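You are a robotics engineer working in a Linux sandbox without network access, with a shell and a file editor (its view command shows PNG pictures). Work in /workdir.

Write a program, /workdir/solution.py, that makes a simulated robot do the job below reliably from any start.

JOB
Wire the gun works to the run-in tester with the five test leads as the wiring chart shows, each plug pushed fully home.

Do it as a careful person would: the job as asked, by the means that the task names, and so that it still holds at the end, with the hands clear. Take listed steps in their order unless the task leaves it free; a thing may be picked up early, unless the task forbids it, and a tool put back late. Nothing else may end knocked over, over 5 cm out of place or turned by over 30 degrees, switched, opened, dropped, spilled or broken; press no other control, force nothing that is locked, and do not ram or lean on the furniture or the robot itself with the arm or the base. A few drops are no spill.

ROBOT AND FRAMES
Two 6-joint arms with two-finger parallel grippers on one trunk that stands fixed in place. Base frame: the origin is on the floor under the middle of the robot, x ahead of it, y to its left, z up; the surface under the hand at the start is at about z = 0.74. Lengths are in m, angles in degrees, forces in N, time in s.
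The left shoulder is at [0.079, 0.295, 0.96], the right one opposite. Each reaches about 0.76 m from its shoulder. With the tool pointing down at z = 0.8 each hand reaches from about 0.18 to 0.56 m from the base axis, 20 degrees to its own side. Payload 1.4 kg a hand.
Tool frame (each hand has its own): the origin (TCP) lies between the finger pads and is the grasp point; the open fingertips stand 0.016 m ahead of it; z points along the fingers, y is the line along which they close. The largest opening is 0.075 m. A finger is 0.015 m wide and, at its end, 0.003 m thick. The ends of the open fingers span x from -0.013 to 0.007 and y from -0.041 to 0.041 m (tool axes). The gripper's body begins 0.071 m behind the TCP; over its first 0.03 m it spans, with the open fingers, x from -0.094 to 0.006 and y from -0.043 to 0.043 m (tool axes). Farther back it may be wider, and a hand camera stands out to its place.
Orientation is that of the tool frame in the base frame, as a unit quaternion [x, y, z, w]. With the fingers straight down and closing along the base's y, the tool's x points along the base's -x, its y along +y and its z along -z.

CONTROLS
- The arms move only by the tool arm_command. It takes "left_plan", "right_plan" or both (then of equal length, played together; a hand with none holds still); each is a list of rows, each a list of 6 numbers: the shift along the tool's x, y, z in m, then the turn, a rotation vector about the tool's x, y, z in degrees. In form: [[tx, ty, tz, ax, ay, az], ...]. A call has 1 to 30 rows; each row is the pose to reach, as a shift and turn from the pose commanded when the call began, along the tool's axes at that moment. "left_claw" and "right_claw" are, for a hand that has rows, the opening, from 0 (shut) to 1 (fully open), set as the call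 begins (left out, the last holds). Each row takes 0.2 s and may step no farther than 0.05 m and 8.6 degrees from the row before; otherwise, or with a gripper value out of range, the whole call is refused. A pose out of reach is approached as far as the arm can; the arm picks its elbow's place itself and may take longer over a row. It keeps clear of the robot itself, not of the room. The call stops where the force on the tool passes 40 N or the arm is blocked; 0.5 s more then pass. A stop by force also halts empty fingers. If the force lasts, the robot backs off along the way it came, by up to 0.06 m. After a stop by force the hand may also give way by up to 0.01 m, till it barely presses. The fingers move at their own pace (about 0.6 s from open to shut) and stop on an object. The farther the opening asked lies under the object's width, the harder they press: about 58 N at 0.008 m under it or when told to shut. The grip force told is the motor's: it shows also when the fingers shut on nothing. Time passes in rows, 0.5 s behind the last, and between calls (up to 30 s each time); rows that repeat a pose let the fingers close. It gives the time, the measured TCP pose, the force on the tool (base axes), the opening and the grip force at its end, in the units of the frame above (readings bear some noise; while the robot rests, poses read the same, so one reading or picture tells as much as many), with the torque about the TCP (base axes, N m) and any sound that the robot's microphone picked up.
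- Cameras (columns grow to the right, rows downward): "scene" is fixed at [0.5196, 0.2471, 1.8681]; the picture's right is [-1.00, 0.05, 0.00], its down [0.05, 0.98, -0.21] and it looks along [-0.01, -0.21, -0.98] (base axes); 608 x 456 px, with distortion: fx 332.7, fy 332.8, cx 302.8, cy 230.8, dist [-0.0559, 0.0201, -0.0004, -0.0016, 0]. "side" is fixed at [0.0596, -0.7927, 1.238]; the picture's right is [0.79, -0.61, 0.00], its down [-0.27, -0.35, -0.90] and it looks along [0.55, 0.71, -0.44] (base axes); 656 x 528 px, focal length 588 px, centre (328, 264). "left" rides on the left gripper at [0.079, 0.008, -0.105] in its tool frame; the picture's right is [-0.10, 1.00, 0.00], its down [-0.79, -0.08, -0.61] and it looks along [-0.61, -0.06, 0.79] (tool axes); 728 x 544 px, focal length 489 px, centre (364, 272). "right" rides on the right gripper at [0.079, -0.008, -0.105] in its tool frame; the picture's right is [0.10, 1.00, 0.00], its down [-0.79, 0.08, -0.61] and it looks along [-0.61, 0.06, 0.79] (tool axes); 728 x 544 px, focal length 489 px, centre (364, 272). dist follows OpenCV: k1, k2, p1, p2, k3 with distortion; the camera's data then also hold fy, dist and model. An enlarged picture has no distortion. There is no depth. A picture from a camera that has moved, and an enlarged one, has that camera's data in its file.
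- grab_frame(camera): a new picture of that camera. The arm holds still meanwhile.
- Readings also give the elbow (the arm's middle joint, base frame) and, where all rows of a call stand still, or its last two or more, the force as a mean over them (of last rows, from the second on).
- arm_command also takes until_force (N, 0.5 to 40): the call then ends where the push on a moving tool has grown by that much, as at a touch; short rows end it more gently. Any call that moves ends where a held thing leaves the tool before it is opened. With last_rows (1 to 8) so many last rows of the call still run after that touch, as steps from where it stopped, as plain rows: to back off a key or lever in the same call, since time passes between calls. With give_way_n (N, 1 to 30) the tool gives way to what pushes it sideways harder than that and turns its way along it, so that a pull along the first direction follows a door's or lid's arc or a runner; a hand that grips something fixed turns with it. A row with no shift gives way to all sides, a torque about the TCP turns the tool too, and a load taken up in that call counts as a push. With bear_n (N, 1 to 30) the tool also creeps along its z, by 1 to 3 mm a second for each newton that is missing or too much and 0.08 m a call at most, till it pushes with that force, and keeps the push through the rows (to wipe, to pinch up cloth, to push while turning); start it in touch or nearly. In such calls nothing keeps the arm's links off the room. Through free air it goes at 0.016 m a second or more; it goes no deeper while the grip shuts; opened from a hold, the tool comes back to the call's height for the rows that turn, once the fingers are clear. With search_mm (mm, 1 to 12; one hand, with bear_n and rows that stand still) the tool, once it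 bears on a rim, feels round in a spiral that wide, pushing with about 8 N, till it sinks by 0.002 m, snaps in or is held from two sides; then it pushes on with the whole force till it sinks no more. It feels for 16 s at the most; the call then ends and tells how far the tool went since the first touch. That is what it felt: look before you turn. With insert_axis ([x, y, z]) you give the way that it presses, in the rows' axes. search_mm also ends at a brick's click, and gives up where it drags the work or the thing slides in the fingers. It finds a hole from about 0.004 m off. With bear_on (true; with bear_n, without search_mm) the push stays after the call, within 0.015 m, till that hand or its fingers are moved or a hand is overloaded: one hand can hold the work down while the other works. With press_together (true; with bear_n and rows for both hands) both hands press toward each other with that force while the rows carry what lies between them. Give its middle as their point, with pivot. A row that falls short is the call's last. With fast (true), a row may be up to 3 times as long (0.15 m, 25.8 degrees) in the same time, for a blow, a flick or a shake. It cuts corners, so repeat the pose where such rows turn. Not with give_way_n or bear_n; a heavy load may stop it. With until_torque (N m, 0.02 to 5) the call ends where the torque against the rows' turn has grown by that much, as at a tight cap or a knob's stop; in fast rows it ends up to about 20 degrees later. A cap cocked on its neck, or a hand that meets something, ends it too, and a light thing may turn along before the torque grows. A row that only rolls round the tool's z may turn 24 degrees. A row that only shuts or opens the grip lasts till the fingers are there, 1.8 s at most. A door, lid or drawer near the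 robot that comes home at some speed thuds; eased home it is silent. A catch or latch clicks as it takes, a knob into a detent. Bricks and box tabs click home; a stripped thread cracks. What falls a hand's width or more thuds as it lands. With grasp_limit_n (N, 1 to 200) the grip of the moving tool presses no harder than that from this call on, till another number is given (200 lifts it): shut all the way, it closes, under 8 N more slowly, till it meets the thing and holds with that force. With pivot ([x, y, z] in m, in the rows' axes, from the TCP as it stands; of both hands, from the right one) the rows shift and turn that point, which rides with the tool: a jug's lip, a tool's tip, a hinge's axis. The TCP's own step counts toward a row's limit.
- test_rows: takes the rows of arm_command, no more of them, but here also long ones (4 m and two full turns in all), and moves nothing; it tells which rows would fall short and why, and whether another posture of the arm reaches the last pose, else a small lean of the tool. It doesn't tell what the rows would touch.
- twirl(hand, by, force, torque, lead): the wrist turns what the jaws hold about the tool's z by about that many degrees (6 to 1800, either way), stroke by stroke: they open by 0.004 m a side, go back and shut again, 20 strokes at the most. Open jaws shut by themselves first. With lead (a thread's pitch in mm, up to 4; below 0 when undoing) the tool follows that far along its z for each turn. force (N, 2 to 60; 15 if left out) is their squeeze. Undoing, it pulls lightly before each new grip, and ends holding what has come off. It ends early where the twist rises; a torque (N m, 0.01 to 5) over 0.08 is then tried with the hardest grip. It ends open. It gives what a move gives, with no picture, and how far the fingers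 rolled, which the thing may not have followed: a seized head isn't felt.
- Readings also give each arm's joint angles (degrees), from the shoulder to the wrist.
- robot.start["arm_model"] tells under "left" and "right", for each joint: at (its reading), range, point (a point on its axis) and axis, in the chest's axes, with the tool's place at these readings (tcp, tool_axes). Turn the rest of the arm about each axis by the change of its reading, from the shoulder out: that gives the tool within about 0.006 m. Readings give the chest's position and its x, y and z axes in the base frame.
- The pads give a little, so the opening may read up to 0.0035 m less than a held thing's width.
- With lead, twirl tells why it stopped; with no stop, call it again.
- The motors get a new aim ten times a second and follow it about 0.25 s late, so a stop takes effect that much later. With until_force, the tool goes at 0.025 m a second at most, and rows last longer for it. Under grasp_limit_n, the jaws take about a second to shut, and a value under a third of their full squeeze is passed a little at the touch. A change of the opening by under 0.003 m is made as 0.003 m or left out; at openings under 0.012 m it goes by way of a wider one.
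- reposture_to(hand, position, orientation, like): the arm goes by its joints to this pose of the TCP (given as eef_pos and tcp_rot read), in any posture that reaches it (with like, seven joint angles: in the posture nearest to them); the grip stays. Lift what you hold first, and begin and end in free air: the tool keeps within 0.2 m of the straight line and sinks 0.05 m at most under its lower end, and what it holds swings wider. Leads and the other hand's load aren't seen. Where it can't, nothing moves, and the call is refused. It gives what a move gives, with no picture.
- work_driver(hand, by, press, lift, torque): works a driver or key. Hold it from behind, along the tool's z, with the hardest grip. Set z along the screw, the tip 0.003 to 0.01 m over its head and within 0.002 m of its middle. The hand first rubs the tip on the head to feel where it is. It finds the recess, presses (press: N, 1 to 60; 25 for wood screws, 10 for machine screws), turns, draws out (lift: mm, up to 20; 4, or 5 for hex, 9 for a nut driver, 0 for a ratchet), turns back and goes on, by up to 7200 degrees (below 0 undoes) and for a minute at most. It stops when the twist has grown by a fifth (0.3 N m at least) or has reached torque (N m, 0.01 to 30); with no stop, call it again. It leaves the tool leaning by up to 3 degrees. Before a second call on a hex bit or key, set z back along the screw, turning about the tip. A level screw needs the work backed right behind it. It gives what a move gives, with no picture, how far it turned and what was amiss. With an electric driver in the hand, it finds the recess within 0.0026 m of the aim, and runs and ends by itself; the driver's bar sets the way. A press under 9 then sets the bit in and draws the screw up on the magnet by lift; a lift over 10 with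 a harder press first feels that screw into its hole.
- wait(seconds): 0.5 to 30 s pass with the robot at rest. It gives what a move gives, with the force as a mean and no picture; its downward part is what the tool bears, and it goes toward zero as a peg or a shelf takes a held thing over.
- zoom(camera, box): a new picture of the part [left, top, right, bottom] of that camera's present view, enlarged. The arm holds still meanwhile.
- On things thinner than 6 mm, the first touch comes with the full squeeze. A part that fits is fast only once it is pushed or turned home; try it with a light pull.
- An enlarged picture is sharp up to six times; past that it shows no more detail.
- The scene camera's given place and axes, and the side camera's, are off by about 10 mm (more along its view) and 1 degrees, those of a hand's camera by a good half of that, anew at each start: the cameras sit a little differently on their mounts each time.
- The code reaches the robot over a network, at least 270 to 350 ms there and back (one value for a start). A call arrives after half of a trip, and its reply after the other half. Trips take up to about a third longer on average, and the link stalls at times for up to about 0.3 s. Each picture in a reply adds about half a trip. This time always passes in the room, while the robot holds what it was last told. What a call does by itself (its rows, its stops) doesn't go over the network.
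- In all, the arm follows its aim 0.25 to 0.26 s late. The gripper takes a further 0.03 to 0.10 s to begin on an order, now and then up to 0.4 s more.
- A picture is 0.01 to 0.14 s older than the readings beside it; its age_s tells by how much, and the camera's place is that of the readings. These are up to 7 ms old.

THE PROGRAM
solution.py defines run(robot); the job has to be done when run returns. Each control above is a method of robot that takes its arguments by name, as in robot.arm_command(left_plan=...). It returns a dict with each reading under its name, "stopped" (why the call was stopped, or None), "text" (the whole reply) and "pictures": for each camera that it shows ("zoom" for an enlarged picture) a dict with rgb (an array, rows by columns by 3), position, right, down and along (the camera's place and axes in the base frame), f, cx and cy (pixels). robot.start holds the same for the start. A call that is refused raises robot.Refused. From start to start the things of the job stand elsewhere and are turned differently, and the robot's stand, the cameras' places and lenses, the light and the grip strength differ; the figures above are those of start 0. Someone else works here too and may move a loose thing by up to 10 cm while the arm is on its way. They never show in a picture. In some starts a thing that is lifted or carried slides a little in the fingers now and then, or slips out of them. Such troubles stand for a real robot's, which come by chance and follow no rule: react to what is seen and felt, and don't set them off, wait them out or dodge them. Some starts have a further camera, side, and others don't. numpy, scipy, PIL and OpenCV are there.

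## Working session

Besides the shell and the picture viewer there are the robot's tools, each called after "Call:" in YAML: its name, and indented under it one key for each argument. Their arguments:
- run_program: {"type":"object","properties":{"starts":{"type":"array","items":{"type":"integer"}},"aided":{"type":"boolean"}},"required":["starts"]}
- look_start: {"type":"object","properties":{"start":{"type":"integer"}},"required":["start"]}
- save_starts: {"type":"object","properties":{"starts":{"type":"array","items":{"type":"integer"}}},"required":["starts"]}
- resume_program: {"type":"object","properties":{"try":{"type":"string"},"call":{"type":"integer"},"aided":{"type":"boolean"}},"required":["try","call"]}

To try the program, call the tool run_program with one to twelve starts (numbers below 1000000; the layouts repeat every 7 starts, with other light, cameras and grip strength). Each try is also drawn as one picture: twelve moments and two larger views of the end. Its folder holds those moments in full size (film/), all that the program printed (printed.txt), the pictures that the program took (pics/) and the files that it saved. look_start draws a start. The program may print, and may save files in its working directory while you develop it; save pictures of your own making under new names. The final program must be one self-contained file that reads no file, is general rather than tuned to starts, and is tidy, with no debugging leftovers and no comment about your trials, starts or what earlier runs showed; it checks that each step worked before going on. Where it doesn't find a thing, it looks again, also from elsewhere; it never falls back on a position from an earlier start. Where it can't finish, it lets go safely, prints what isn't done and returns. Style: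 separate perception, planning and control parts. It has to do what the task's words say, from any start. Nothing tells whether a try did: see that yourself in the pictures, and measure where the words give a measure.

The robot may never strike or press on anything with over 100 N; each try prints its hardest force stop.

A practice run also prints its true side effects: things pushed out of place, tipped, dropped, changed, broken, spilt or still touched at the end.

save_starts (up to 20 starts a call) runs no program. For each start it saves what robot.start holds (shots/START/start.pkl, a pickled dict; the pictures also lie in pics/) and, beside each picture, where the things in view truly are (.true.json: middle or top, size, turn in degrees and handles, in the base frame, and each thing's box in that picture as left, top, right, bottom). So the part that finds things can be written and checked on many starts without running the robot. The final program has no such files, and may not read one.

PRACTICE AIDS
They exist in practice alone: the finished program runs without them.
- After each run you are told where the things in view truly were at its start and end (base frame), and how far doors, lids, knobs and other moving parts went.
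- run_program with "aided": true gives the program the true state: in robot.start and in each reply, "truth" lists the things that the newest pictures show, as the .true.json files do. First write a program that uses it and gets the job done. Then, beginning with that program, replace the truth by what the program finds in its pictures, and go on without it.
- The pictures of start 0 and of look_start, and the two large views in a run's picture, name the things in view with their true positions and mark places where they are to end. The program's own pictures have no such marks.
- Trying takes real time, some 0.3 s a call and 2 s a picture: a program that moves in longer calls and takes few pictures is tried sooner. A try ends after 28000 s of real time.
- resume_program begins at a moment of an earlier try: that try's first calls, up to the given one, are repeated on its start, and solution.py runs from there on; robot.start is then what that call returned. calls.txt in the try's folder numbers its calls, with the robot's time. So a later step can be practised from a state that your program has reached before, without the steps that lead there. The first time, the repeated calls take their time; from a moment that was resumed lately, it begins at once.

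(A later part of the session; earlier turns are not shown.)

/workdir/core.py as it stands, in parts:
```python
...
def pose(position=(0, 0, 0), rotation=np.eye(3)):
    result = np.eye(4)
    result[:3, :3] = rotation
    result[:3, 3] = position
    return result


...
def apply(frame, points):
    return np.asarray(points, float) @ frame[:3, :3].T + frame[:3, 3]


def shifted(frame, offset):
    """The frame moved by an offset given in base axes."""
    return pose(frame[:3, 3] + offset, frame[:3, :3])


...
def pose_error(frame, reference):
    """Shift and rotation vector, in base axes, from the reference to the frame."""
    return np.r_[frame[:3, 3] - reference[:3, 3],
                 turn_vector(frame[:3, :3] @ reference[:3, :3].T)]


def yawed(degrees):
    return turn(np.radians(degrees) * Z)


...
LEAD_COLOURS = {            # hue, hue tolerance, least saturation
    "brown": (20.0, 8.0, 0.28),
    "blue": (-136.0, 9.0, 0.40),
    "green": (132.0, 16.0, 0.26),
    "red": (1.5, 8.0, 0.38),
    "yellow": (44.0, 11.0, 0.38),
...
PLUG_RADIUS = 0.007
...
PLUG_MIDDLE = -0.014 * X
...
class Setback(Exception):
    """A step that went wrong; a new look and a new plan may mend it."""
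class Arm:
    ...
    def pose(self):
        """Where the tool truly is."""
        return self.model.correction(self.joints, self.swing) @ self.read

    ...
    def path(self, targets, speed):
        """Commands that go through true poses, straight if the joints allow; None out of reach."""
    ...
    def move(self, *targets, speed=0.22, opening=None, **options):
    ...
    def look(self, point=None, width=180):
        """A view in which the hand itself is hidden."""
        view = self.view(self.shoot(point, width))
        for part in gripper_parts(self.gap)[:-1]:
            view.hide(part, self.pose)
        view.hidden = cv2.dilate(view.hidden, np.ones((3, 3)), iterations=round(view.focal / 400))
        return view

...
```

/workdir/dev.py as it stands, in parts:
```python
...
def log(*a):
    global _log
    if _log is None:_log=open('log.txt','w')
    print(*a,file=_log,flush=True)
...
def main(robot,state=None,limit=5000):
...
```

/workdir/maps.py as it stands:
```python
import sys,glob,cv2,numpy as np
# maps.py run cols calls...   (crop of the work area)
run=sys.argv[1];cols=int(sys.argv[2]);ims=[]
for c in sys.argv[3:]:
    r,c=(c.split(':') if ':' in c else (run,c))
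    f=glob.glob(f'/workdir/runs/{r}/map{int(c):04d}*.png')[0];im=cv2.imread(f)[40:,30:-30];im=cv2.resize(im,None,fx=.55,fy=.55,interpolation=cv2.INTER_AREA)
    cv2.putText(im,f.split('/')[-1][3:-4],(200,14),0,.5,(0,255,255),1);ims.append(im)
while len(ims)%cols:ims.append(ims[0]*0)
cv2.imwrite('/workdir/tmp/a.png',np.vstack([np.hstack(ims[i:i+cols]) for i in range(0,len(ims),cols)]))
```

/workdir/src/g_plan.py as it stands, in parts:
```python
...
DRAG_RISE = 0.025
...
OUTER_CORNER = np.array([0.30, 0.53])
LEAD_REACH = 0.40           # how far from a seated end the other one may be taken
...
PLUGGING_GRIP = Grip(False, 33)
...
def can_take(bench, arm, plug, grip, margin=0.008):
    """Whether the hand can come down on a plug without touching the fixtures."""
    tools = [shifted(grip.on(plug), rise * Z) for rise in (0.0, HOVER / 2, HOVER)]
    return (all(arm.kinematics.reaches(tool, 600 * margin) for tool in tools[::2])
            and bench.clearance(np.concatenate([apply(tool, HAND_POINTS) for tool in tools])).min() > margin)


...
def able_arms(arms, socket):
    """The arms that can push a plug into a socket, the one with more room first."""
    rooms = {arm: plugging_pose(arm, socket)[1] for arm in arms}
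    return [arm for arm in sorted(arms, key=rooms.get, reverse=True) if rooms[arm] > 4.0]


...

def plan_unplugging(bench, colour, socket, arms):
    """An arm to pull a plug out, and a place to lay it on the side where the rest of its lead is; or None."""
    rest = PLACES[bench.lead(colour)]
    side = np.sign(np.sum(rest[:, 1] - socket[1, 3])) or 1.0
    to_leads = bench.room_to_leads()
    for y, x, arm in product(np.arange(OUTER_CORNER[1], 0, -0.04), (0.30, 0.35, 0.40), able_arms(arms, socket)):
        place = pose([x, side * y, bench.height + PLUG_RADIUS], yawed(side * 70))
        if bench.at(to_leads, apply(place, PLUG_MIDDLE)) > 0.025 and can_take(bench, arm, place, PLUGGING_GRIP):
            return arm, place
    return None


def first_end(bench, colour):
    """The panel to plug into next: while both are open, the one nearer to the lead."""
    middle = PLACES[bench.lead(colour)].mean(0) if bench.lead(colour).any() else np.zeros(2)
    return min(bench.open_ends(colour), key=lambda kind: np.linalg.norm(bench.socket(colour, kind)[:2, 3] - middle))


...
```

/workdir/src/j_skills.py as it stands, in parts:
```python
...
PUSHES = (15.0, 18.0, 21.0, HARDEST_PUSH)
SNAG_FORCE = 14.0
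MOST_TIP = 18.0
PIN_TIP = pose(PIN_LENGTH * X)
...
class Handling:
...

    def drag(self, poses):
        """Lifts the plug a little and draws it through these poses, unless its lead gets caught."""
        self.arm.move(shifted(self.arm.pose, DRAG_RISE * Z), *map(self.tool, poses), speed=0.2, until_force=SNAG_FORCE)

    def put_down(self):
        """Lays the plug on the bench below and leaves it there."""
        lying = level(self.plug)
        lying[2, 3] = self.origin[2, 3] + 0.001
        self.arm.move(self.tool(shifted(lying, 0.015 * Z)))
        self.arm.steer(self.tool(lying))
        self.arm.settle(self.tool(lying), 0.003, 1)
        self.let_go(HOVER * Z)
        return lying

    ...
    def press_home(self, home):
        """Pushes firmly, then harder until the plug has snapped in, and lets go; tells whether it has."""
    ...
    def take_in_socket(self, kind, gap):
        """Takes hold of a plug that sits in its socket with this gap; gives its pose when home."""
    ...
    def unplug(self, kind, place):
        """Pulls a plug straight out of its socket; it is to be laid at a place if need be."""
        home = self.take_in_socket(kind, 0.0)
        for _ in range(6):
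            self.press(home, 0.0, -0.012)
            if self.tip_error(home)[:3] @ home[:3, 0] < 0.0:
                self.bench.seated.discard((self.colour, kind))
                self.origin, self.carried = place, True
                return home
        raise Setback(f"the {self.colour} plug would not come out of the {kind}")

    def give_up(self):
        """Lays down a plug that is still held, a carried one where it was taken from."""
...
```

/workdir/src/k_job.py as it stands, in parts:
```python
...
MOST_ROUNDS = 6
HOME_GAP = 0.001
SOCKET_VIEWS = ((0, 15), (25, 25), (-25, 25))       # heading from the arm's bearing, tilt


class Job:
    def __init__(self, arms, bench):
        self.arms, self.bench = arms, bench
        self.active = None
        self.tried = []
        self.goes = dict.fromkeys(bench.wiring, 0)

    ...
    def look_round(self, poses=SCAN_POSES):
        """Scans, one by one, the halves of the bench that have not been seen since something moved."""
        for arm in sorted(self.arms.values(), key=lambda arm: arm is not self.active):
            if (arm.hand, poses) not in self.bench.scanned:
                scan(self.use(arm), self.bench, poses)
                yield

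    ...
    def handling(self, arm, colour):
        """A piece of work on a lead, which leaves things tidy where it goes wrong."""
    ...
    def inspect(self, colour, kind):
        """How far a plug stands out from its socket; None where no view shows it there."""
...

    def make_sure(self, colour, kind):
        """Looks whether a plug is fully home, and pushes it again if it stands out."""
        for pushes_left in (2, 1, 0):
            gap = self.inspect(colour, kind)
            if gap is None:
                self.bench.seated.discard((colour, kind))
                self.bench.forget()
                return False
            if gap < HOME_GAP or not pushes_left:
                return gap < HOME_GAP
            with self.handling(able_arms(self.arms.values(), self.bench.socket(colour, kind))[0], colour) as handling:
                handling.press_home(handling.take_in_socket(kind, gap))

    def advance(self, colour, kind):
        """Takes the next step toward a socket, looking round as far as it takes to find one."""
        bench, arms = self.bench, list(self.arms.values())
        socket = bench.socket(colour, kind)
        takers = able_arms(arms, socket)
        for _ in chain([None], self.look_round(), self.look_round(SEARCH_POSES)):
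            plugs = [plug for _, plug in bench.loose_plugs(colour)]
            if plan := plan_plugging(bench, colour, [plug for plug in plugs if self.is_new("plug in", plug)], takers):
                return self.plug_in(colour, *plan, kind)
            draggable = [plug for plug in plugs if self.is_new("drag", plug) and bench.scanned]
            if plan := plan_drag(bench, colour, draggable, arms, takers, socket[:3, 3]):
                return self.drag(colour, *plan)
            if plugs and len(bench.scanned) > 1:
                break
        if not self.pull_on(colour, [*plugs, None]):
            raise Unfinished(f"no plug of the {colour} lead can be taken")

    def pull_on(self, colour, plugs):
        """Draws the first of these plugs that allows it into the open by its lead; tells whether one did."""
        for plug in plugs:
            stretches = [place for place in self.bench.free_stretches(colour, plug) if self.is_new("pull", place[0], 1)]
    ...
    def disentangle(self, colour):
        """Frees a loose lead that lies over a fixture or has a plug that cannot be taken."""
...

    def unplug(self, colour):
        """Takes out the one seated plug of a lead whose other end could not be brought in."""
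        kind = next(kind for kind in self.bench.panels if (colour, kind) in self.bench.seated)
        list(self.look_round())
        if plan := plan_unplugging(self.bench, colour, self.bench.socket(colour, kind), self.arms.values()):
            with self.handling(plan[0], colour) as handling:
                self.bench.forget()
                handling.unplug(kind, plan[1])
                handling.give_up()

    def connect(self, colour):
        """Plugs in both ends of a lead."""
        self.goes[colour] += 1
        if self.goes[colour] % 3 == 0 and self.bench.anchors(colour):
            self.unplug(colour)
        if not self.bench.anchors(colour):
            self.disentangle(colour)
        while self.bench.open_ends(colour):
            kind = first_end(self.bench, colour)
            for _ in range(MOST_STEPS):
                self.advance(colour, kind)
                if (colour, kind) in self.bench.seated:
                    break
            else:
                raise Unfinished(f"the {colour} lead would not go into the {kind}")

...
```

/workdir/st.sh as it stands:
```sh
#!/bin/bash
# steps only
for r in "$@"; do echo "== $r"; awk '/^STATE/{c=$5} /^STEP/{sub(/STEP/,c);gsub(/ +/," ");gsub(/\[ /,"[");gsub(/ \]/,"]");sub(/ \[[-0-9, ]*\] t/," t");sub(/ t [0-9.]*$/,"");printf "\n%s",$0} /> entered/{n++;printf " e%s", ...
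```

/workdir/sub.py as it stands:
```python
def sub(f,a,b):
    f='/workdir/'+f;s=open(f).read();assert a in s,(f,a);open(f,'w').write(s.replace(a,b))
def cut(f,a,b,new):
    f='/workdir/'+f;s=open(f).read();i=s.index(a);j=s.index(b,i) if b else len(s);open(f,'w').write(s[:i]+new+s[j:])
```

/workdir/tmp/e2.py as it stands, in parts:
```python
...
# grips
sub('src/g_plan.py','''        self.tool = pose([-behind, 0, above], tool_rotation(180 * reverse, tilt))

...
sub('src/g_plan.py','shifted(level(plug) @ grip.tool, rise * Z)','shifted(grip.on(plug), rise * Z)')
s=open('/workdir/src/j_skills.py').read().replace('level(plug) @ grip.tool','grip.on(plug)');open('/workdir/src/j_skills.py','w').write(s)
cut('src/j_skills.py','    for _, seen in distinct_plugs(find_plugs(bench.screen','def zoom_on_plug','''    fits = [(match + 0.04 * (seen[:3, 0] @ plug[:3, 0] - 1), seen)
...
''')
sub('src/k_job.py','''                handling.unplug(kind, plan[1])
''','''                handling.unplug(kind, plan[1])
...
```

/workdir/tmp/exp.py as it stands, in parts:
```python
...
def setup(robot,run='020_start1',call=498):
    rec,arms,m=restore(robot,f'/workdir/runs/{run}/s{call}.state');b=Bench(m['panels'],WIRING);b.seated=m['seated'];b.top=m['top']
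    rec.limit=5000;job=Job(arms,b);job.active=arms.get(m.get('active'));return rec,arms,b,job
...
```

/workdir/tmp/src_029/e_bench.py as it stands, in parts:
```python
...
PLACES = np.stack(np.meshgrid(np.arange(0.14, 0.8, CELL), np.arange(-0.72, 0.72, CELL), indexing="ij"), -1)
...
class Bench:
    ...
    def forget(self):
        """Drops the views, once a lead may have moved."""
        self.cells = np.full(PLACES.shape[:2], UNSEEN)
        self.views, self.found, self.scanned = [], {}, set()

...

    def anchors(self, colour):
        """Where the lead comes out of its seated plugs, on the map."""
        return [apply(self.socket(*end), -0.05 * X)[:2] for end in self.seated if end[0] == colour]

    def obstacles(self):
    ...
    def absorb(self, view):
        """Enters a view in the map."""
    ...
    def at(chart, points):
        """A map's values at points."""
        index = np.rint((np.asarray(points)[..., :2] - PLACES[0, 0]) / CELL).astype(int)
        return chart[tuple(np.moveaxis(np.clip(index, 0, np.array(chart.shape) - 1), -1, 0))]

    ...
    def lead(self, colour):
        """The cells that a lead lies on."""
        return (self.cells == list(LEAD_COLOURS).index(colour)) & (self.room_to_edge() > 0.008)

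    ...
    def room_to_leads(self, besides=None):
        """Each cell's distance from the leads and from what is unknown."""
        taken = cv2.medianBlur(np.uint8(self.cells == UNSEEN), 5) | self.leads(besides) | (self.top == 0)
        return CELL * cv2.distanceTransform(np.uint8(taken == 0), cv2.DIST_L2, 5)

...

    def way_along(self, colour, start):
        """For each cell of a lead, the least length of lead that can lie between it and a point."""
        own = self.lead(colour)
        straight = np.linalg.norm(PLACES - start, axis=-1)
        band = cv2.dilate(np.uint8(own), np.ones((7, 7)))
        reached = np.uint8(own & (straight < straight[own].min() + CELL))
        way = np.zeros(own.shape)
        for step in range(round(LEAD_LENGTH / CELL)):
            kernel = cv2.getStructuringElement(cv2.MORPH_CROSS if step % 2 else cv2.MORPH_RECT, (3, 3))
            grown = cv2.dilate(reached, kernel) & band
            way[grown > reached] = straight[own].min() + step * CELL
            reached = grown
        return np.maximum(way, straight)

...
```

```bash
cd /workdir; export OMP_NUM_THREADS=1; cat > tmp/e3.py <<'E'
import sys;sys.path.insert(0,'/workdir')
from sub import *
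sub('src/j_skills.py','SNAG_FORCE = 14.0\n','SNAG_FORCES = (14.0, 22.0)          # the second is for postures where friction alone passes the first\n')
cut('src/j_skills.py','    def drag(self, poses):','    def put_down','''    def drag(self, poses):
        """Lifts the plug a little and draws it through these poses, unless its lead gets caught."""
        arm = self.arm
        lifted = shifted(arm.pose, DRAG_RISE * Z)
        arm.move(lifted)
        for force in SNAG_FORCES:
            with suppress(Setback):
                return arm.move(*map(self.tool, poses), speed=0.2, until_force=force)
            if np.linalg.norm(pose_error(arm.pose, lifted)[:3]) > 0.025:
                break
        raise Setback(f"the {self.colour} lead would not follow")

''')
sub('src/e_bench.py','''    def way_along(self''','''    def lead_under(self, colour, kind):
        """The other lead that passes close under a lead's socket, if any does."""
        near = np.linalg.norm(PLACES - self.socket(colour, kind)[:2, 3], axis=-1) < 0.045
        cells = {other: (self.lead(other) & near).sum() for other in LEAD_COLOURS if other != colour}
        return max(cells, key=cells.get) if max(cells.values()) > 8 else None

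    def way_along(self''')
sub('src/e_bench.py','''    def anchors(self, colour):
        """Where the lead comes out of its seated plugs, on the map."""
        return [apply(self.socket(*end), -0.05 * X)[:2] for end in self.seated if end[0] == colour]
''','''    def anchors(self, colour, besides=None):
        """Where the lead comes out of its seated plugs, on the map."""
        return [apply(self.socket(colour, kind), -0.05 * X)[:2] for kind in self.panels
                if kind != besides and (colour, kind) in self.seated]
''')
cut('src/g_plan.py','def plan_unplugging(','def first_end(','''def plan_unplugging(bench, colour, kind, arms):
    """An arm to pull a plug out, and a free place far out to the side to lay it; or None."""
    socket, anchors = bench.socket(colour, kind), bench.anchors(colour, kind)
    lies_at = 2 * socket[:2, 3] - anchors[0] if anchors else np.r_[PLACES[bench.lead(colour)], [socket[:2, 3]]].mean(0)
    side = 1 if lies_at[1] > socket[1, 3] else -1
    places = [pose([x, side * y, bench.height + PLUG_RADIUS], yawed(side * 70))
              for x, y in product(np.arange(0.26, 0.41, 0.02), np.arange(-0.1, OUTER_CORNER[1], 0.02))
              if all(np.linalg.norm([x, side * y] - anchor) < LEAD_REACH for anchor in anchors)]
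    to_leads = bench.room_to_leads()

    def worth(place):
        return side * place[1, 3] + 20 * min(bench.at(to_leads, apply(place, PLUG_MIDDLE)), 0.035)

    for place, arm in product(sorted(places, key=worth, reverse=True), able_arms(arms, socket)):
        if can_take(bench, arm, place, PLUGGING_GRIP):
            return arm, place
    return None


''')
cut('src/k_job.py','    def make_sure(self','    def advance(','''    def make_sure(self, colour, kind):
        """Looks whether a plug is fully home, and pushes it again if it stands out."""
        for pushes_left in (2, 1, 0):
            gap = self.inspect(colour, kind)
            if gap is None:
                self.bench.seated.discard((colour, kind))
                self.bench.forget()
                return False
            if gap < HOME_GAP or not pushes_left:
                return gap < HOME_GAP
            if pushes_left == 1 and gap > PINCH_GAP and self.free_pinched_lead(colour, kind):
                return False
            with self.handling(able_arms(self.arms.values(), self.bench.socket(colour, kind))[0], colour) as handling:
                handling.press_home(handling.take_in_socket(kind, gap))

    def free_pinched_lead(self, colour, kind):
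        """Takes out a plug that has another lead caught behind it, and moves that; tells whether it has."""
        bench = self.bench
        bench.forget()
        bench.absorb(self.active.look())
        other = bench.lead_under(colour, kind)
        if other is None or self.pinches.count((colour, kind)) > 1:
            return False
        print(f"The {colour} plug pinches the {other} lead against the {kind}.")
        self.pinches.append((colour, kind))
        self.unplug(colour, kind)
        if (other, kind) in bench.seated:
            self.unplug(other, kind)
        elif not bench.anchors(other):
            self.disentangle(other)
        return True

''')
cut('src/k_job.py','    def unplug(self, colour):','    def connect(','''    def unplug(self, colour, kind):
        """Takes a plug out of its socket again and lays it on the bench."""
        list(self.look_round())
        if plan := plan_unplugging(self.bench, colour, kind, self.arms.values()):
            with self.handling(plan[0], colour) as handling:
                self.bench.forget()
                handling.unplug(kind, plan[1])

''')
sub('src/k_job.py','''        if self.goes[colour] % 3 == 0 and self.bench.anchors(colour):
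            self.unplug(colour)
''','''        for kind in self.bench.panels if self.goes[colour] % 3 == 0 else []:
            if (colour, kind) in self.bench.seated:         # the lead may be too tangled to reach
                self.unplug(colour, kind)
''')
sub('src/k_job.py','HOME_GAP = 0.001\n','HOME_GAP = 0.001\nPINCH_GAP = 0.0014          # what a lead behind a plug leaves at the least\n')
sub('src/k_job.py','        self.tried = []\n','        self.tried, self.pinches = [], []\n')
sub('src/j_skills.py','''        """Pulls a plug straight out of its socket; it is to be laid at a place if need be."""''','''        """Pulls a plug straight out of its socket and lays it down at a place."""''')
sub('src/j_skills.py','''                self.origin, self.carried = place, True
                return home
''','''                self.origin, self.carried = place, True
                return self.give_up()
''')
E
python3 tmp/e3.py; ./build.sh; cat > solution.py <<'E'
import sys;sys.path.insert(0,"/workdir");sys.path.insert(0,"/workdir/tmp")
from dev import *
from exp import setup
def run(robot):
  try:
    rec,arms,b,job=setup(robot,'029_start5',547)
    log(job.make_sure('brown','tester'),b.seated)
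    job.connect('brown');job.connect('blue')
    for e in sorted(b.seated): log(e,job.inspect(*e))
  except BaseException: log(traceback.format_exc())
E
python3 -c "import dev"
```

```text
(no output)
```

Call:
resume_program:
  try: "029_start5"
  call: 547

```text
start 5: the program ran to its end; ended at 1287 s after 179 calls; force stops 0; side effects: none; picture: runs/031_start5/film.png
truly, at the start (base frame, m): brown test lead middle [0.557, -0.385, 0.743]; brown plug middle [0.406, -0.357, 0.747], turned 65.0 degrees; brown plug middle [0.421, -0.313, 0.747], turned 83.0 degrees; blue test lead middle [0.538, 0.199, 0.773]; blue plug middle [0.413, 0.241, 0.747], turned 74.0 degrees; blue plug middle [0.435, 0.284, 0.747], turned -42.0 degrees; green test lead middle [0.638, 0.323, 0.743]; green plug middle [0.484, 0.333, 0.747], turned 24.0 degrees; green plug middle [0.495, 0.38, 0.747], turned 28.0 degrees; red test lead middle [0.604, -0.435, 0.743]; red plug middle [0.459, -0.489, 0.747], turned 170.0 degrees; red plug middle [0.451, -0.443, 0.747], turned -6.0 degrees; yellow test lead middle [0.522, 0.546, 0.743]; yellow plug middle [0.377, 0.493, 0.747], turned 11.0 degrees; yellow plug middle [0.368, 0.54, 0.747], turned -51.0 degrees
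truly, at the end (base frame, m): brown test lead middle [0.395, 0.081, 0.762]; brown plug middle [0.467, -0.111, 0.776], turned -66.0 degrees; brown plug middle [0.467, 0.213, 0.776], turned -78.0 degrees; blue test lead middle [0.435, 0.108, 0.759]; blue plug middle [0.467, -0.067, 0.776], turned -90.0 degrees; blue plug middle [0.467, 0.169, 0.776], turned -90.0 degrees; green test lead middle [0.638, 0.323, 0.743]; green plug middle [0.484, 0.333, 0.747], turned -126.0 degrees; green plug middle [0.495, 0.38, 0.747], turned 80.0 degrees; red test lead middle [0.309, 0.123, 0.736]; red plug middle [0.349, -0.091, 0.747], turned -161.0 degrees; red plug middle [0.185, 0.178, 0.622], turned 19.0 degrees; yellow test lead middle [0.522, 0.546, 0.743]; yellow plug middle [0.377, 0.493, 0.747], turned 15.0 degrees; yellow plug middle [0.368, 0.54, 0.747], turned -51.0 degrees; wiring chart middle [0.753, 0.041, 0.907], turned -83.0 degrees
The brown plug pinches the blue lead against the tester.
```

```bash
cd /workdir; ./st.sh 031_start5 | cut -c1-250; grep -E 'pop|\|\| stopped' runs/031_start5/log.txt | sed -E 's/ +/ /g' | cut -c1-190; python3 maps.py 031_start5 3 $(ls runs/031_start5/map* | sed -E 's/.*map0*([0-9]+).*/\1/')
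```

```text
== 031_start5
 g-2. P15 P18 P21 P25 g-1.8 <The brown plug pinches the blue lead against the tester.> P0 P0! P0 P0!
650 IN brown L [.32 .27] 67 tester P8! P15! g1.2
684 IN blue L [.38 .33] 37 tester P8 e11.9 P15! g1.3 g0. g0.2 g0.1 g0.1
 c562 t=1021.8 l n=23 [0.4327 0.2253 0.7847] [ 2.8 30.7 -5.5] e=[-1.8 1.7 -0.5 -4.7 2.1 0.3] F=[ 1.6 -1.5 -4.3] gap=0.0132 g=52.2 || stopped in row 12 (left hand): the arm was blocked; the c
 c599 t=1078.9 l n=14 [0.4073 0.2244 0.784 ] [ 1.9 32.8 -0.2] e=[-2.5 -0.9 1.8 -0.5 -0.1 0.2] F=[-1.5 0.3 -0.1] gap=0.0132 g=52.0 || heard: pop
 > pressed 0.0 heard: pop [-11.8 0.5 -0.6 -0.2 0.4 0.2]
 c634 t=1139.8 l n=14 [0.4145 0.1799 0.788 ] [ 2.3 33.1 -0.6] e=[-0.3 -0.2 3.5 -0.6 -0.2 0.5] F=[-0.6 0.3 -0.3] gap=0.0128 g=52.7 || heard: pop
 > pressed 0.0 heard: pop [-8.7 0.6 0.8 -0.6 0.2 0.6]
```

View /workdir/tmp/a.png

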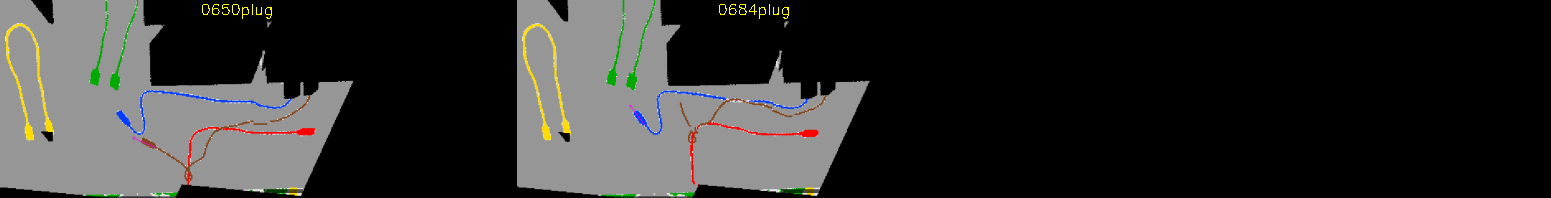

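```bash
cd /workdir; cp -r src tmp/src_032; cat > solution.py <<'E'
import sys;sys.path.insert(0,"/workdir")
from dev import *
def run(robot): main(robot,None,1500)
E
df -h /workdir | tail -1; du -sh runs
```

```text
/dev/vda        252G   19G   63G  23% /
17G	runs
```

Call:
run_program:
  starts: [100,101,102,103,104,105,106,107,108,109,110,112]

```text
start 100: the program ran to its end; ended at 1493 s after 816 calls; force stops 0; side effects: none; picture: runs/032_start100/film.png
truly, at the start (base frame, m): brown test lead middle [0.493, -0.415, 0.744]; brown plug middle [0.361, -0.371, 0.747], turned -52.0 degrees; brown plug middle [0.384, -0.329, 0.747], turned -39.0 degrees; blue test lead middle [0.566, 0.3, 0.743]; blue plug middle [0.406, 0.311, 0.747], turned 83.0 degrees; blue plug middle [0.43, 0.356, 0.747], turned -10.0 degrees; green test lead middle [0.678, 0.343, 0.743]; green plug middle [0.529, 0.302, 0.747], turned 20.0 degrees; green plug middle [0.524, 0.36, 0.747], turned 68.0 degrees; red test lead middle [0.688, -0.357, 0.743]; red plug middle [0.572, -0.459, 0.747], turned 65.0 degrees; red plug middle [0.546, -0.419, 0.747], turned -137.0 degrees; yellow test lead middle [0.536, 0.412, 0.743]; yellow plug middle [0.381, 0.44, 0.747], turned -57.0 degrees; yellow plug middle [0.408, 0.48, 0.747], turned -9.0 degrees
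truly, at the end (base frame, m): brown test lead middle [0.362, 0.013, 0.751]; brown plug middle [0.467, 0.213, 0.776], turned 89.0 degrees; brown plug middle [0.467, -0.111, 0.776], turned 56.0 degrees; blue test lead middle [0.404, 0.113, 0.76]; blue plug middle [0.467, 0.169, 0.776], turned -79.0 degrees; blue plug middle [0.467, -0.067, 0.776], turned -71.0 degrees; green test lead middle [0.396, -0.045, 0.76]; green plug middle [0.467, -0.199, 0.776], turned -92.0 degrees; green plug middle [0.467, 0.125, 0.776], turned -89.0 degrees; red test lead middle [0.377, -0.087, 0.76]; red plug middle [0.467, 0.081, 0.776], turned -77.0 degrees; red plug middle [0.467, -0.243, 0.776], turned 85.0 degrees; yellow test lead middle [0.359, -0.073, 0.756]; yellow plug middle [0.467, 0.037, 0.776], turned -64.0 degrees; yellow plug middle [0.467, -0.155, 0.776], turned -90.0 degrees
Trying again, as the red plug has moved out of reach.
Trying again, as the red plug has moved out of reach.

start 101: the program ran to its end; ended at 1620 s after 850 calls; force stops 0; side effects: none; picture: runs/032_start101/film.png
truly, at the start (base frame, m): brown test lead middle [0.571, -0.322, 0.743]; brown plug middle [0.42, -0.353, 0.747], turned 39.0 degrees; brown plug middle [0.418, -0.305, 0.747], turned 43.0 degrees; blue test lead middle [0.571, 0.308, 0.743]; blue plug middle [0.418, 0.323, 0.747], turned 7.0 degrees; blue plug middle [0.43, 0.37, 0.747], turned 64.0 degrees; green test lead middle [0.68, 0.399, 0.744]; green plug middle [0.527, 0.371, 0.747], turned 114.0 degrees; green plug middle [0.528, 0.419, 0.747], turned 18.0 degrees; red test lead middle [0.656, -0.408, 0.743]; red plug middle [0.532, -0.5, 0.747], turned 7.0 degrees; red plug middle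 [0.51, -0.457, 0.747], turned -35.0 degrees; yellow test lead middle [0.616, 0.459, 0.743]; yellow plug middle [0.465, 0.484, 0.747], turned -25.0 degrees; yellow plug middle [0.478, 0.53, 0.747], turned -109.0 degrees
truly, at the end (base frame, m): brown test lead middle [0.341, 0.049, 0.752]; brown plug middle [0.467, 0.213, 0.776], turned 89.0 degrees; brown plug middle [0.467, -0.111, 0.776], turned -42.0 degrees; blue test lead middle [0.326, 0.047, 0.751]; blue plug middle [0.467, 0.169, 0.776], turned -74.0 degrees; blue plug middle [0.467, -0.067, 0.776], turned -7.0 degrees; green test lead middle [0.338, -0.039, 0.755]; green plug middle [0.467, 0.125, 0.776], turned -74.0 degrees; green plug middle [0.467, -0.199, 0.776], turned -91.0 degrees; red test lead middle [0.382, -0.091, 0.762]; red plug middle [0.467, 0.081, 0.776], turned -85.0 degrees; red plug middle [0.467, -0.243, 0.776], turned -68.0 degrees; yellow test lead middle [0.403, -0.013, 0.771]; yellow plug middle [0.467, -0.155, 0.776], turned 89.0 degrees; yellow plug middle [0.467, 0.037, 0.776], turned 86.0 degrees
Trying again, as the left hand was stopped on its way.

start 102: the program ran to its end; ended at 1657 s after 908 calls; force stops 1, the hardest at 40 N; side effects: none; picture: runs/032_start102/film.png
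truly, at the start (base frame, m): brown test lead middle [0.572, -0.324, 0.743]; brown plug middle [0.429, -0.337, 0.747], turned -23.0 degrees; brown plug middle [0.418, -0.29, 0.747], turned 113.0 degrees; blue test lead middle [0.535, 0.282, 0.744]; blue plug middle [0.379, 0.269, 0.747], turned -128.0 degrees; blue plug middle [0.401, 0.312, 0.747], turned -3.0 degrees; green test lead middle [0.557, 0.35, 0.743]; green plug middle [0.407, 0.385, 0.747], turned 26.0 degrees; green plug middle [0.425, 0.43, 0.747], turned 19.0 degrees; red test lead middle [0.587, -0.445, 0.743]; red plug middle [0.442, -0.499, 0.747], turned -9.0 degrees; red plug middle [0.433, -0.452, 0.747], turned -51.0 degrees; yellow test lead middle [0.622, 0.45, 0.743]; yellow plug middle [0.485, 0.521, 0.747], turned -36.0 degrees; yellow plug middle [0.513, 0.56, 0.747], turned -99.0 degrees
truly, at the end (base frame, m): brown test lead middle [0.344, 0.056, 0.751]; brown plug middle [0.467, 0.213, 0.776], turned 89.0 degrees; brown plug middle [0.467, -0.111, 0.776], turned -65.0 degrees; blue test lead middle [0.409, 0.067, 0.752]; blue plug middle [0.467, -0.067, 0.776], turned -85.0 degrees; blue plug middle [0.467, 0.169, 0.776], turned 33.0 degrees; green test lead middle [0.379, -0.039, 0.754]; green plug middle [0.467, 0.125, 0.776], turned -56.0 degrees; green plug middle [0.467, -0.199, 0.776], turned 80.0 degrees; red test lead middle [0.386, -0.084, 0.763]; red plug middle [0.467, 0.081, 0.776], turned -93.0 degrees; red plug middle [0.467, -0.243, 0.776], turned -69.0 degrees; yellow test lead middle [0.375, -0.032, 0.764]; yellow plug middle [0.467, -0.155, 0.776], turned -95.0 degrees; yellow plug middle [0.467, 0.037, 0.776], turned -30.0 degrees

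start 103: the program ran to its end; ended at 1493 s after 858 calls; force stops 0; side effects: none; picture: runs/032_start103/film.png
truly, at the start (base frame, m): brown test lead middle [0.557, -0.385, 0.743]; brown plug middle [0.406, -0.357, 0.747], turned 65.0 degrees; brown plug middle [0.422, -0.313, 0.747], turned 83.0 degrees; blue test lead middle [0.538, 0.199, 0.773]; blue plug middle [0.413, 0.241, 0.747], turned 74.0 degrees; blue plug middle [0.435, 0.284, 0.747], turned -42.0 degrees; green test lead middle [0.638, 0.323, 0.743]; green plug middle [0.484, 0.333, 0.747], turned 24.0 degrees; green plug middle [0.495, 0.38, 0.747], turned 28.0 degrees; red test lead middle [0.604, -0.435, 0.743]; red plug middle [0.459, -0.489, 0.747], turned 170.0 degrees; red plug middle [0.451, -0.443, 0.747], turned -6.0 degrees; yellow test lead middle [0.522, 0.546, 0.743]; yellow plug middle [0.377, 0.493, 0.747], turned 11.0 degrees; yellow plug middle [0.368, 0.54, 0.747], turned -51.0 degrees
truly, at the end (base frame, m): brown test lead middle [0.413, 0.067, 0.758]; brown plug middle [0.467, -0.111, 0.776], turned -71.0 degrees; brown plug middle [0.467, 0.212, 0.776], turned 90.0 degrees; blue test lead middle [0.377, 0.101, 0.75]; blue plug middle [0.467, -0.067, 0.776], turned -90.0 degrees; blue plug middle [0.467, 0.169, 0.776], turned -131.0 degrees; green test lead middle [0.377, -0.037, 0.767]; green plug middle [0.467, 0.125, 0.776], turned -73.0 degrees; green plug middle [0.467, -0.199, 0.776], turned -93.0 degrees; red test lead middle [0.396, -0.026, 0.764]; red plug middle [0.467, 0.081, 0.776], turned 7.0 degrees; red plug middle [0.467, -0.242, 0.776], turned -91.0 degrees; yellow test lead middle [0.36, -0.045, 0.756]; yellow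 plug middle [0.467, 0.037, 0.776], turned -77.0 degrees; yellow plug middle [0.467, -0.155, 0.776], turned -94.0 degrees
Trying again, as the brown plug cannot be made out.

start 104: the program ran to its end; ended at 1774 s after 978 calls; force stops 0; side effects: none; picture: runs/032_start104/film.png
truly, at the start (base frame, m): brown test lead middle [0.644, -0.363, 0.743]; brown plug middle [0.49, -0.355, 0.747], turned 46.0 degrees; brown plug middle [0.5, -0.308, 0.747], turned 166.0 degrees; blue test lead middle [0.517, 0.291, 0.743]; blue plug middle [0.419, 0.177, 0.747], turned -52.0 degrees; blue plug middle [0.42, 0.225, 0.747], turned -1.0 degrees; green test lead middle [0.553, 0.428, 0.743]; green plug middle [0.435, 0.33, 0.747], turned 36.0 degrees; green plug middle [0.409, 0.37, 0.747], turned -156.0 degrees; red test lead middle [0.513, -0.281, 0.773]; red plug middle [0.381, -0.337, 0.747], turned 53.0 degrees; red plug middle [0.375, -0.289, 0.747], turned 70.0 degrees; yellow test lead middle [0.544, 0.536, 0.743]; yellow plug middle [0.398, 0.483, 0.747], turned -152.0 degrees; yellow plug middle [0.39, 0.531, 0.747], turned -32.0 degrees; wiring chart middle [0.678, 0.004, 0.907], turned -95.0 degrees
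truly, at the end (base frame, m): brown test lead middle [0.339, 0.048, 0.753]; brown plug middle [0.467, 0.213, 0.776], turned 90.0 degrees; brown plug middle [0.467, -0.111, 0.776], turned -51.0 degrees; blue test lead middle [0.36, 0.039, 0.753]; blue plug middle [0.467, -0.067, 0.776], turned -55.0 degrees; blue plug middle [0.467, 0.169, 0.776], turned -49.0 degrees; green test lead middle [0.371, -0.036, 0.758]; green plug middle [0.467, -0.199, 0.776], turned -90.0 degrees; green plug middle [0.467, 0.125, 0.776], turned -44.0 degrees; red test lead middle [0.421, -0.101, 0.757]; red plug middle [0.467, -0.243, 0.776], turned 82.0 degrees; red plug middle [0.467, 0.081, 0.776], turned 90.0 degrees; yellow test lead middle [0.337, -0.054, 0.756]; yellow plug middle [0.467, -0.155, 0.776], turned -91.0 degrees; yellow plug middle [0.467, 0.037, 0.776], turned -85.0 degrees
Trying again, as the blue lead would not follow.

start 105: the program ran to its end; ended at 1388 s after 772 calls; force stops 0; side effects: none; picture: runs/032_start105/film.png
truly, at the start (base frame, m): brown test lead middle [0.541, -0.326, 0.743]; brown plug middle [0.388, -0.349, 0.747], turned 36.0 degrees; brown plug middle [0.388, -0.301, 0.747], turned 40.0 degrees; blue test lead middle [0.532, 0.314, 0.749]; blue plug middle [0.389, 0.269, 0.747], turned 49.0 degrees; blue plug middle [0.378, 0.316, 0.747], turned 11.0 degrees; green test lead middle [0.62, 0.291, 0.743]; green plug middle [0.465, 0.284, 0.747], turned 59.0 degrees; green plug middle [0.471, 0.332, 0.747], turned 52.0 degrees; red test lead middle [0.546, -0.43, 0.743]; red plug middle [0.392, -0.436, 0.747], turned -27.0 degrees; red plug middle [0.397, -0.388, 0.747], turned -69.0 degrees; yellow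 test lead middle [0.63, 0.448, 0.743]; yellow plug middle [0.48, 0.416, 0.747], turned 3.0 degrees; yellow plug middle [0.477, 0.464, 0.747], turned -59.0 degrees; wiring chart middle [0.692, 0.004, 0.907], turned -89.0 degrees
truly, at the end (base frame, m): brown test lead middle [0.339, 0.045, 0.755]; brown plug middle [0.467, 0.213, 0.776], turned 90.0 degrees; brown plug middle [0.467, -0.111, 0.776], turned 55.0 degrees; blue test lead middle [0.327, 0.055, 0.756]; blue plug middle [0.467, 0.169, 0.776], turned -81.0 degrees; blue plug middle [0.467, -0.067, 0.776], turned -74.0 degrees; green test lead middle [0.414, -0.078, 0.766]; green plug middle [0.467, -0.199, 0.776], turned -88.0 degrees; green plug middle [0.467, 0.125, 0.776], turned -82.0 degrees; red test lead middle [0.34, -0.085, 0.755]; red plug middle [0.467, 0.081, 0.776], turned -71.0 degrees; red plug middle [0.467, -0.243, 0.776], turned 13.0 degrees; yellow test lead middle [0.337, -0.057, 0.759]; yellow plug middle [0.467, -0.155, 0.776], turned -92.0 degrees; yellow plug middle [0.467, 0.037, 0.776], turned -81.0 degrees
Trying again, as the green plug has moved out of reach.

start 106: the program ran to its end; ended at 1450 s after 822 calls; force stops 0; side effects: none; picture: runs/032_start106/film.png
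truly, at the start (base frame, m): brown test lead middle [0.588, -0.315, 0.743]; brown plug middle [0.441, -0.362, 0.747], turned 45.0 degrees; brown plug middle [0.433, -0.315, 0.747], turned 49.0 degrees; blue test lead middle [0.534, 0.293, 0.743]; blue plug middle [0.43, 0.186, 0.747], turned -42.0 degrees; blue plug middle [0.429, 0.234, 0.747], turned -5.0 degrees; green test lead middle [0.581, 0.413, 0.743]; green plug middle [0.438, 0.356, 0.747], turned 50.0 degrees; green plug middle [0.427, 0.403, 0.747], turned 54.0 degrees; red test lead middle [0.526, -0.542, 0.743]; red plug middle [0.389, -0.473, 0.747], turned 33.0 degrees; red plug middle [0.417, -0.434, 0.747], turned -72.0 degrees; yellow test lead middle [0.522, 0.527, 0.743]; yellow plug middle [0.381, 0.464, 0.747], turned 15.0 degrees; yellow plug middle [0.368, 0.51, 0.747], turned -47.0 degrees
truly, at the end (base frame, m): brown test lead middle [0.34, 0.05, 0.754]; brown plug middle [0.467, 0.213, 0.776], turned 89.0 degrees; brown plug middle [0.467, -0.111, 0.776], turned -48.0 degrees; blue test lead middle [0.35, 0.093, 0.754]; blue plug middle [0.467, -0.067, 0.776], turned 100.0 degrees; blue plug middle [0.467, 0.169, 0.776], turned 74.0 degrees; green test lead middle [0.362, -0.036, 0.766]; green plug middle [0.467, -0.199, 0.776], turned -92.0 degrees; green plug middle [0.467, 0.125, 0.776], turned -73.0 degrees; red test lead middle [0.371, -0.082, 0.757]; red plug middle [0.467, -0.243, 0.776], turned -73.0 degrees; red plug middle [0.467, 0.081, 0.776], turned -82.0 degrees; yellow test lead middle [0.338, -0.057, 0.756]; yellow plug middle [0.467, -0.155, 0.776], turned -93.0 degrees; yellow plug middle [0.467, 0.037, 0.776], turned -42.0 degrees
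Trying again, as the blue lead would not follow.
Trying again, as the blue plug cannot be made out.
Trying again, as the yellow plug is not properly between the fingers.
Trying again, as the yellow plug is not properly between the fingers.

start 107: the program ran to its end; ended at 2806 s after 1661 calls; force stops 0; side effects: none; picture: runs/032_start107/film.png
truly, at the start (base frame, m): brown test lead middle [0.493, -0.415, 0.744]; brown plug middle [0.361, -0.371, 0.747], turned -52.0 degrees; brown plug middle [0.384, -0.329, 0.747], turned -39.0 degrees; blue test lead middle [0.566, 0.3, 0.743]; blue plug middle [0.406, 0.311, 0.747], turned 83.0 degrees; blue plug middle [0.43, 0.356, 0.747], turned -10.0 degrees; green test lead middle [0.678, 0.343, 0.743]; green plug middle [0.529, 0.302, 0.747], turned 20.0 degrees; green plug middle [0.524, 0.36, 0.747], turned 68.0 degrees; red test lead middle [0.688, -0.357, 0.743]; red plug middle [0.572, -0.459, 0.747], turned 65.0 degrees; red plug middle [0.546, -0.419, 0.747], turned -137.0 degrees; yellow test lead middle [0.536, 0.412, 0.743]; yellow plug middle [0.381, 0.44, 0.747], turned -57.0 degrees; yellow plug middle [0.408, 0.48, 0.747], turned -9.0 degrees
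truly, at the end (base frame, m): brown test lead middle [0.353, -0.242, 0.758]; brown plug middle [0.467, -0.138, 0.747], turned 152.0 degrees; brown plug middle [0.276, -0.423, 0.748], turned 17.0 degrees; blue test lead middle [0.35, 0.101, 0.75]; blue plug middle [0.467, 0.169, 0.776], turned -79.0 degrees; blue plug middle [0.467, -0.067, 0.776], turned -57.0 degrees; green test lead middle [0.373, -0.044, 0.758]; green plug middle [0.467, -0.199, 0.776], turned -89.0 degrees; green plug middle [0.467, 0.125, 0.776], turned -69.0 degrees; red test lead middle [0.399, -0.105, 0.758]; red plug middle [0.467, 0.081, 0.776], turned -86.0 degrees; red plug middle [0.467, -0.243, 0.776], turned 90.0 degrees; yellow test lead middle [0.367, -0.078, 0.768]; yellow plug middle [0.467, 0.037, 0.776], turned -79.0 degrees; yellow plug middle [0.467, -0.155, 0.776], turned -86.0 degrees
Trying again, as the right hand is held back.
Trying again, as the right hand is held back.
Trying again, as the brown lead is no longer where it was.
Trying again, as the right hand was stopped on its way.
Trying again, as the brown lead is no longer where it was.
Left for later, as the brown lead would not go into the tester.
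Trying again, as the green lead is no longer where it was.
Trying again, as the brown lead is no longer where it was.
Trying again, as the right hand was stopped on its way.
Left for later, as the brown lead would not go into the tester.
Left for later, as no plug of the brown lead can be taken.
Left for later, as no plug of the brown lead can be taken.
Left for later, as no plug of the brown lead can be taken.

start 108: the program ran to its end; ended at 2668 s after 1578 calls; force stops 1, the hardest at 48 N; side effects: none; picture: runs/032_start108/film.png
truly, at the start (base frame, m): brown test lead middle [0.571, -0.322, 0.743]; brown plug middle [0.42, -0.353, 0.747], turned 39.0 degrees; brown plug middle [0.418, -0.305, 0.747], turned 43.0 degrees; blue test lead middle [0.571, 0.308, 0.743]; blue plug middle [0.418, 0.323, 0.747], turned 7.0 degrees; blue plug middle [0.43, 0.37, 0.747], turned 64.0 degrees; green test lead middle [0.68, 0.399, 0.744]; green plug middle [0.527, 0.371, 0.747], turned 114.0 degrees; green plug middle [0.528, 0.419, 0.747], turned 18.0 degrees; red test lead middle [0.656, -0.408, 0.743]; red plug middle [0.532, -0.5, 0.747], turned 7.0 degrees; red plug middle [0.51, -0.457, 0.747], turned -35.0 degrees; yellow test lead middle [0.616, 0.459, 0.743]; yellow plug middle [0.465, 0.484, 0.747], turned -25.0 degrees; yellow plug middle [0.478, 0.53, 0.747], turned -109.0 degrees
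truly, at the end (base frame, m): brown test lead middle [0.34, 0.046, 0.752]; brown plug middle [0.467, 0.213, 0.776], turned 89.0 degrees; brown plug middle [0.467, -0.111, 0.776], turned -70.0 degrees; blue test lead middle [0.325, 0.052, 0.753]; blue plug middle [0.467, 0.169, 0.776], turned -78.0 degrees; blue plug middle [0.467, -0.067, 0.776], turned -69.0 degrees; green test lead middle [0.334, -0.03, 0.764]; green plug middle [0.463, 0.126, 0.775], turned 80.0 degrees; green plug middle [0.461, -0.198, 0.775], turned -90.0 degrees; red test lead middle [0.464, -0.137, 0.785]; red plug middle [0.467, 0.081, 0.776], turned -64.0 degrees; red plug middle [0.467, -0.243, 0.776], turned -84.0 degrees; yellow test lead middle [0.28, 0.027, 0.691]; yellow plug middle [0.227, 0.019, 0.47], turned -85.0 degrees; yellow plug middle [0.467, 0.037, 0.776], turned 93.0 degrees
Trying again, as the green plug cannot be made out.
Trying again, as the green lead is no longer where it was.
Trying again, as the green lead would not follow.
Trying again, as the green lead would not follow.
Trying again, as the green lead is no longer where it was.
Trying again, as the green lead is no longer where it was.
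Trying again, as the green lead would not follow.
Trying again, as the green lead is no longer where it was.
Left for later, as the green lead would not go into the gun works.
Left for later, as no plug of the yellow lead can be taken.
Trying again, as the green lead would not follow.
Trying again, as the green lead is no longer where it was.
Trying again, as the green lead would not follow.
Trying again, as the green lead is no longer where it was.
Trying again, as the green lead would not follow.
Trying again, as the green lead would not follow.
Trying again, as the green lead would not follow.
Trying again, as the green lead would not follow.
Trying again, as the green lead would not follow.
Left for later, as the green lead would not go into the gun works.
Trying again, as the right hand is held back.
Left for later, as no plug of the yellow lead can be taken.
Trying again, as the green plug would not come out of the tester.

start 109: the program ran to its end; ended at 1461 s after 812 calls; force stops 0; side effects: none; picture: runs/032_start109/film.png
truly, at the start (base frame, m): brown test lead middle [0.572, -0.324, 0.743]; brown plug middle [0.429, -0.337, 0.747], turned -23.0 degrees; brown plug middle [0.418, -0.29, 0.747], turned 113.0 degrees; blue test lead middle [0.535, 0.282, 0.744]; blue plug middle [0.379, 0.269, 0.747], turned -128.0 degrees; blue plug middle [0.401, 0.312, 0.747], turned -3.0 degrees; green test lead middle [0.557, 0.35, 0.743]; green plug middle [0.407, 0.385, 0.747], turned 26.0 degrees; green plug middle [0.425, 0.43, 0.747], turned 19.0 degrees; red test lead middle [0.587, -0.445, 0.743]; red plug middle [0.442, -0.499, 0.747], turned -9.0 degrees; red plug middle [0.433, -0.452, 0.747], turned -51.0 degrees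; yellow test lead middle [0.622, 0.45, 0.743]; yellow plug middle [0.485, 0.521, 0.747], turned -36.0 degrees; yellow plug middle [0.513, 0.56, 0.747], turned -99.0 degrees
truly, at the end (base frame, m): brown test lead middle [0.38, 0.041, 0.76]; brown plug middle [0.467, -0.111, 0.776], turned -80.0 degrees; brown plug middle [0.467, 0.213, 0.776], turned 90.0 degrees; blue test lead middle [0.367, 0.037, 0.762]; blue plug middle [0.467, 0.169, 0.776], turned -69.0 degrees; blue plug middle [0.467, -0.067, 0.776], turned 89.0 degrees; green test lead middle [0.371, -0.032, 0.761]; green plug middle [0.467, 0.125, 0.776], turned -71.0 degrees; green plug middle [0.467, -0.199, 0.776], turned -90.0 degrees; red test lead middle [0.394, -0.091, 0.76]; red plug middle [0.467, 0.081, 0.776], turned -65.0 degrees; red plug middle [0.467, -0.243, 0.776], turned -61.0 degrees; yellow test lead middle [0.346, -0.038, 0.765]; yellow plug middle [0.467, 0.037, 0.776], turned -88.0 degrees; yellow plug middle [0.467, -0.155, 0.776], turned -93.0 degrees
Trying again, as the right hand is held back.
Trying again, as the right hand is held back.
Trying again, as the right hand is held back.
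Trying again, as the right hand is held back.

start 110: the program ran to its end; ended at 1987 s after 1140 calls; force stops 0; side effects: none; picture: runs/032_start110/film.png
truly, at the start (base frame, m): brown test lead middle [0.557, -0.385, 0.743]; brown plug middle [0.406, -0.357, 0.747], turned 65.0 degrees; brown plug middle [0.421, -0.313, 0.747], turned 83.0 degrees; blue test lead middle [0.538, 0.199, 0.773]; blue plug middle [0.413, 0.241, 0.747], turned 74.0 degrees; blue plug middle [0.435, 0.284, 0.747], turned -42.0 degrees; green test lead middle [0.638, 0.323, 0.743]; green plug middle [0.484, 0.333, 0.747], turned 24.0 degrees; green plug middle [0.495, 0.38, 0.747], turned 28.0 degrees; red test lead middle [0.604, -0.435, 0.743]; red plug middle [0.459, -0.489, 0.747], turned 170.0 degrees; red plug middle [0.451, -0.443, 0.747], turned -6.0 degrees; yellow test lead middle [0.522, 0.546, 0.743]; yellow plug middle [0.377, 0.493, 0.747], turned 11.0 degrees; yellow plug middle [0.368, 0.54, 0.747], turned -51.0 degrees
truly, at the end (base frame, m): brown test lead middle [0.39, 0.03, 0.753]; brown plug middle [0.467, -0.111, 0.776], turned -77.0 degrees; brown plug middle [0.467, 0.213, 0.776], turned -71.0 degrees; blue test lead middle [0.444, 0.101, 0.758]; blue plug middle [0.467, -0.067, 0.776], turned -90.0 degrees; blue plug middle [0.467, 0.169, 0.776], turned -90.0 degrees; green test lead middle [0.374, -0.037, 0.759]; green plug middle [0.467, -0.199, 0.776], turned -89.0 degrees; green plug middle [0.467, 0.125, 0.776], turned -92.0 degrees; red test lead middle [0.379, -0.073, 0.764]; red plug middle [0.467, -0.243, 0.776], turned -70.0 degrees; red plug middle [0.467, 0.081, 0.776], turned -97.0 degrees; yellow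 test lead middle [0.373, -0.061, 0.763]; yellow plug middle [0.467, 0.037, 0.776], turned -83.0 degrees; yellow plug middle [0.467, -0.155, 0.776], turned -88.0 degrees
Trying again, as the blue plug has tipped in the fingers.
The brown plug pinches the blue lead against the tester.
Trying again, as the brown plug has tipped in the fingers.

start 112: the program ran to its end; ended at 2689 s after 1540 calls; force stops 0; side effects: none; picture: runs/032_start112/film.png
truly, at the start (base frame, m): brown test lead middle [0.541, -0.326, 0.743]; brown plug middle [0.388, -0.349, 0.747], turned 36.0 degrees; brown plug middle [0.388, -0.301, 0.747], turned 40.0 degrees; blue test lead middle [0.532, 0.314, 0.749]; blue plug middle [0.389, 0.269, 0.747], turned 49.0 degrees; blue plug middle [0.378, 0.316, 0.747], turned 11.0 degrees; green test lead middle [0.62, 0.291, 0.743]; green plug middle [0.465, 0.284, 0.747], turned 59.0 degrees; green plug middle [0.471, 0.332, 0.747], turned 52.0 degrees; red test lead middle [0.546, -0.43, 0.743]; red plug middle [0.392, -0.436, 0.747], turned -27.0 degrees; red plug middle [0.397, -0.388, 0.747], turned -69.0 degrees; yellow test lead middle [0.63, 0.448, 0.743]; yellow plug middle [0.48, 0.416, 0.747], turned 3.0 degrees; yellow plug middle [0.477, 0.464, 0.747], turned -59.0 degrees; wiring chart middle [0.692, 0.004, 0.907], turned -89.0 degrees
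truly, at the end (base frame, m): brown test lead middle [0.339, 0.048, 0.755]; brown plug middle [0.467, 0.213, 0.776], turned 89.0 degrees; brown plug middle [0.467, -0.111, 0.776], turned -8.0 degrees; blue test lead middle [0.342, 0.048, 0.75]; blue plug middle [0.467, 0.169, 0.776], turned -85.0 degrees; blue plug middle [0.467, -0.068, 0.776], turned -103.0 degrees; green test lead middle [0.349, -0.048, 0.756]; green plug middle [0.467, -0.199, 0.776], turned 150.0 degrees; green plug middle [0.467, 0.125, 0.776], turned -83.0 degrees; red test lead middle [0.371, -0.106, 0.755]; red plug middle [0.467, 0.081, 0.776], turned -67.0 degrees; red plug middle [0.467, -0.243, 0.776], turned 63.0 degrees; yellow test lead middle [0.267, -0.033, 0.695]; yellow plug middle [0.467, 0.037, 0.776], turned -76.0 degrees; yellow plug middle [0.203, -0.054, 0.468], turned 117.0 degrees
Trying again, as the left hand is held back.
Trying again, as the green plug has moved out of reach.
Trying again, as the right hand is held back.
Trying again, as the left hand was stopped on its way.
Trying again, as the yellow lead is no longer where it was.
Left for later, as no plug of the yellow lead can be taken.
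Trying again, as the yellow lead is no longer where it was.
Left for later, as no plug of the yellow lead can be taken.
Trying again, as the right hand is held back.
Trying again, as the yellow lead is no longer where it was.
```

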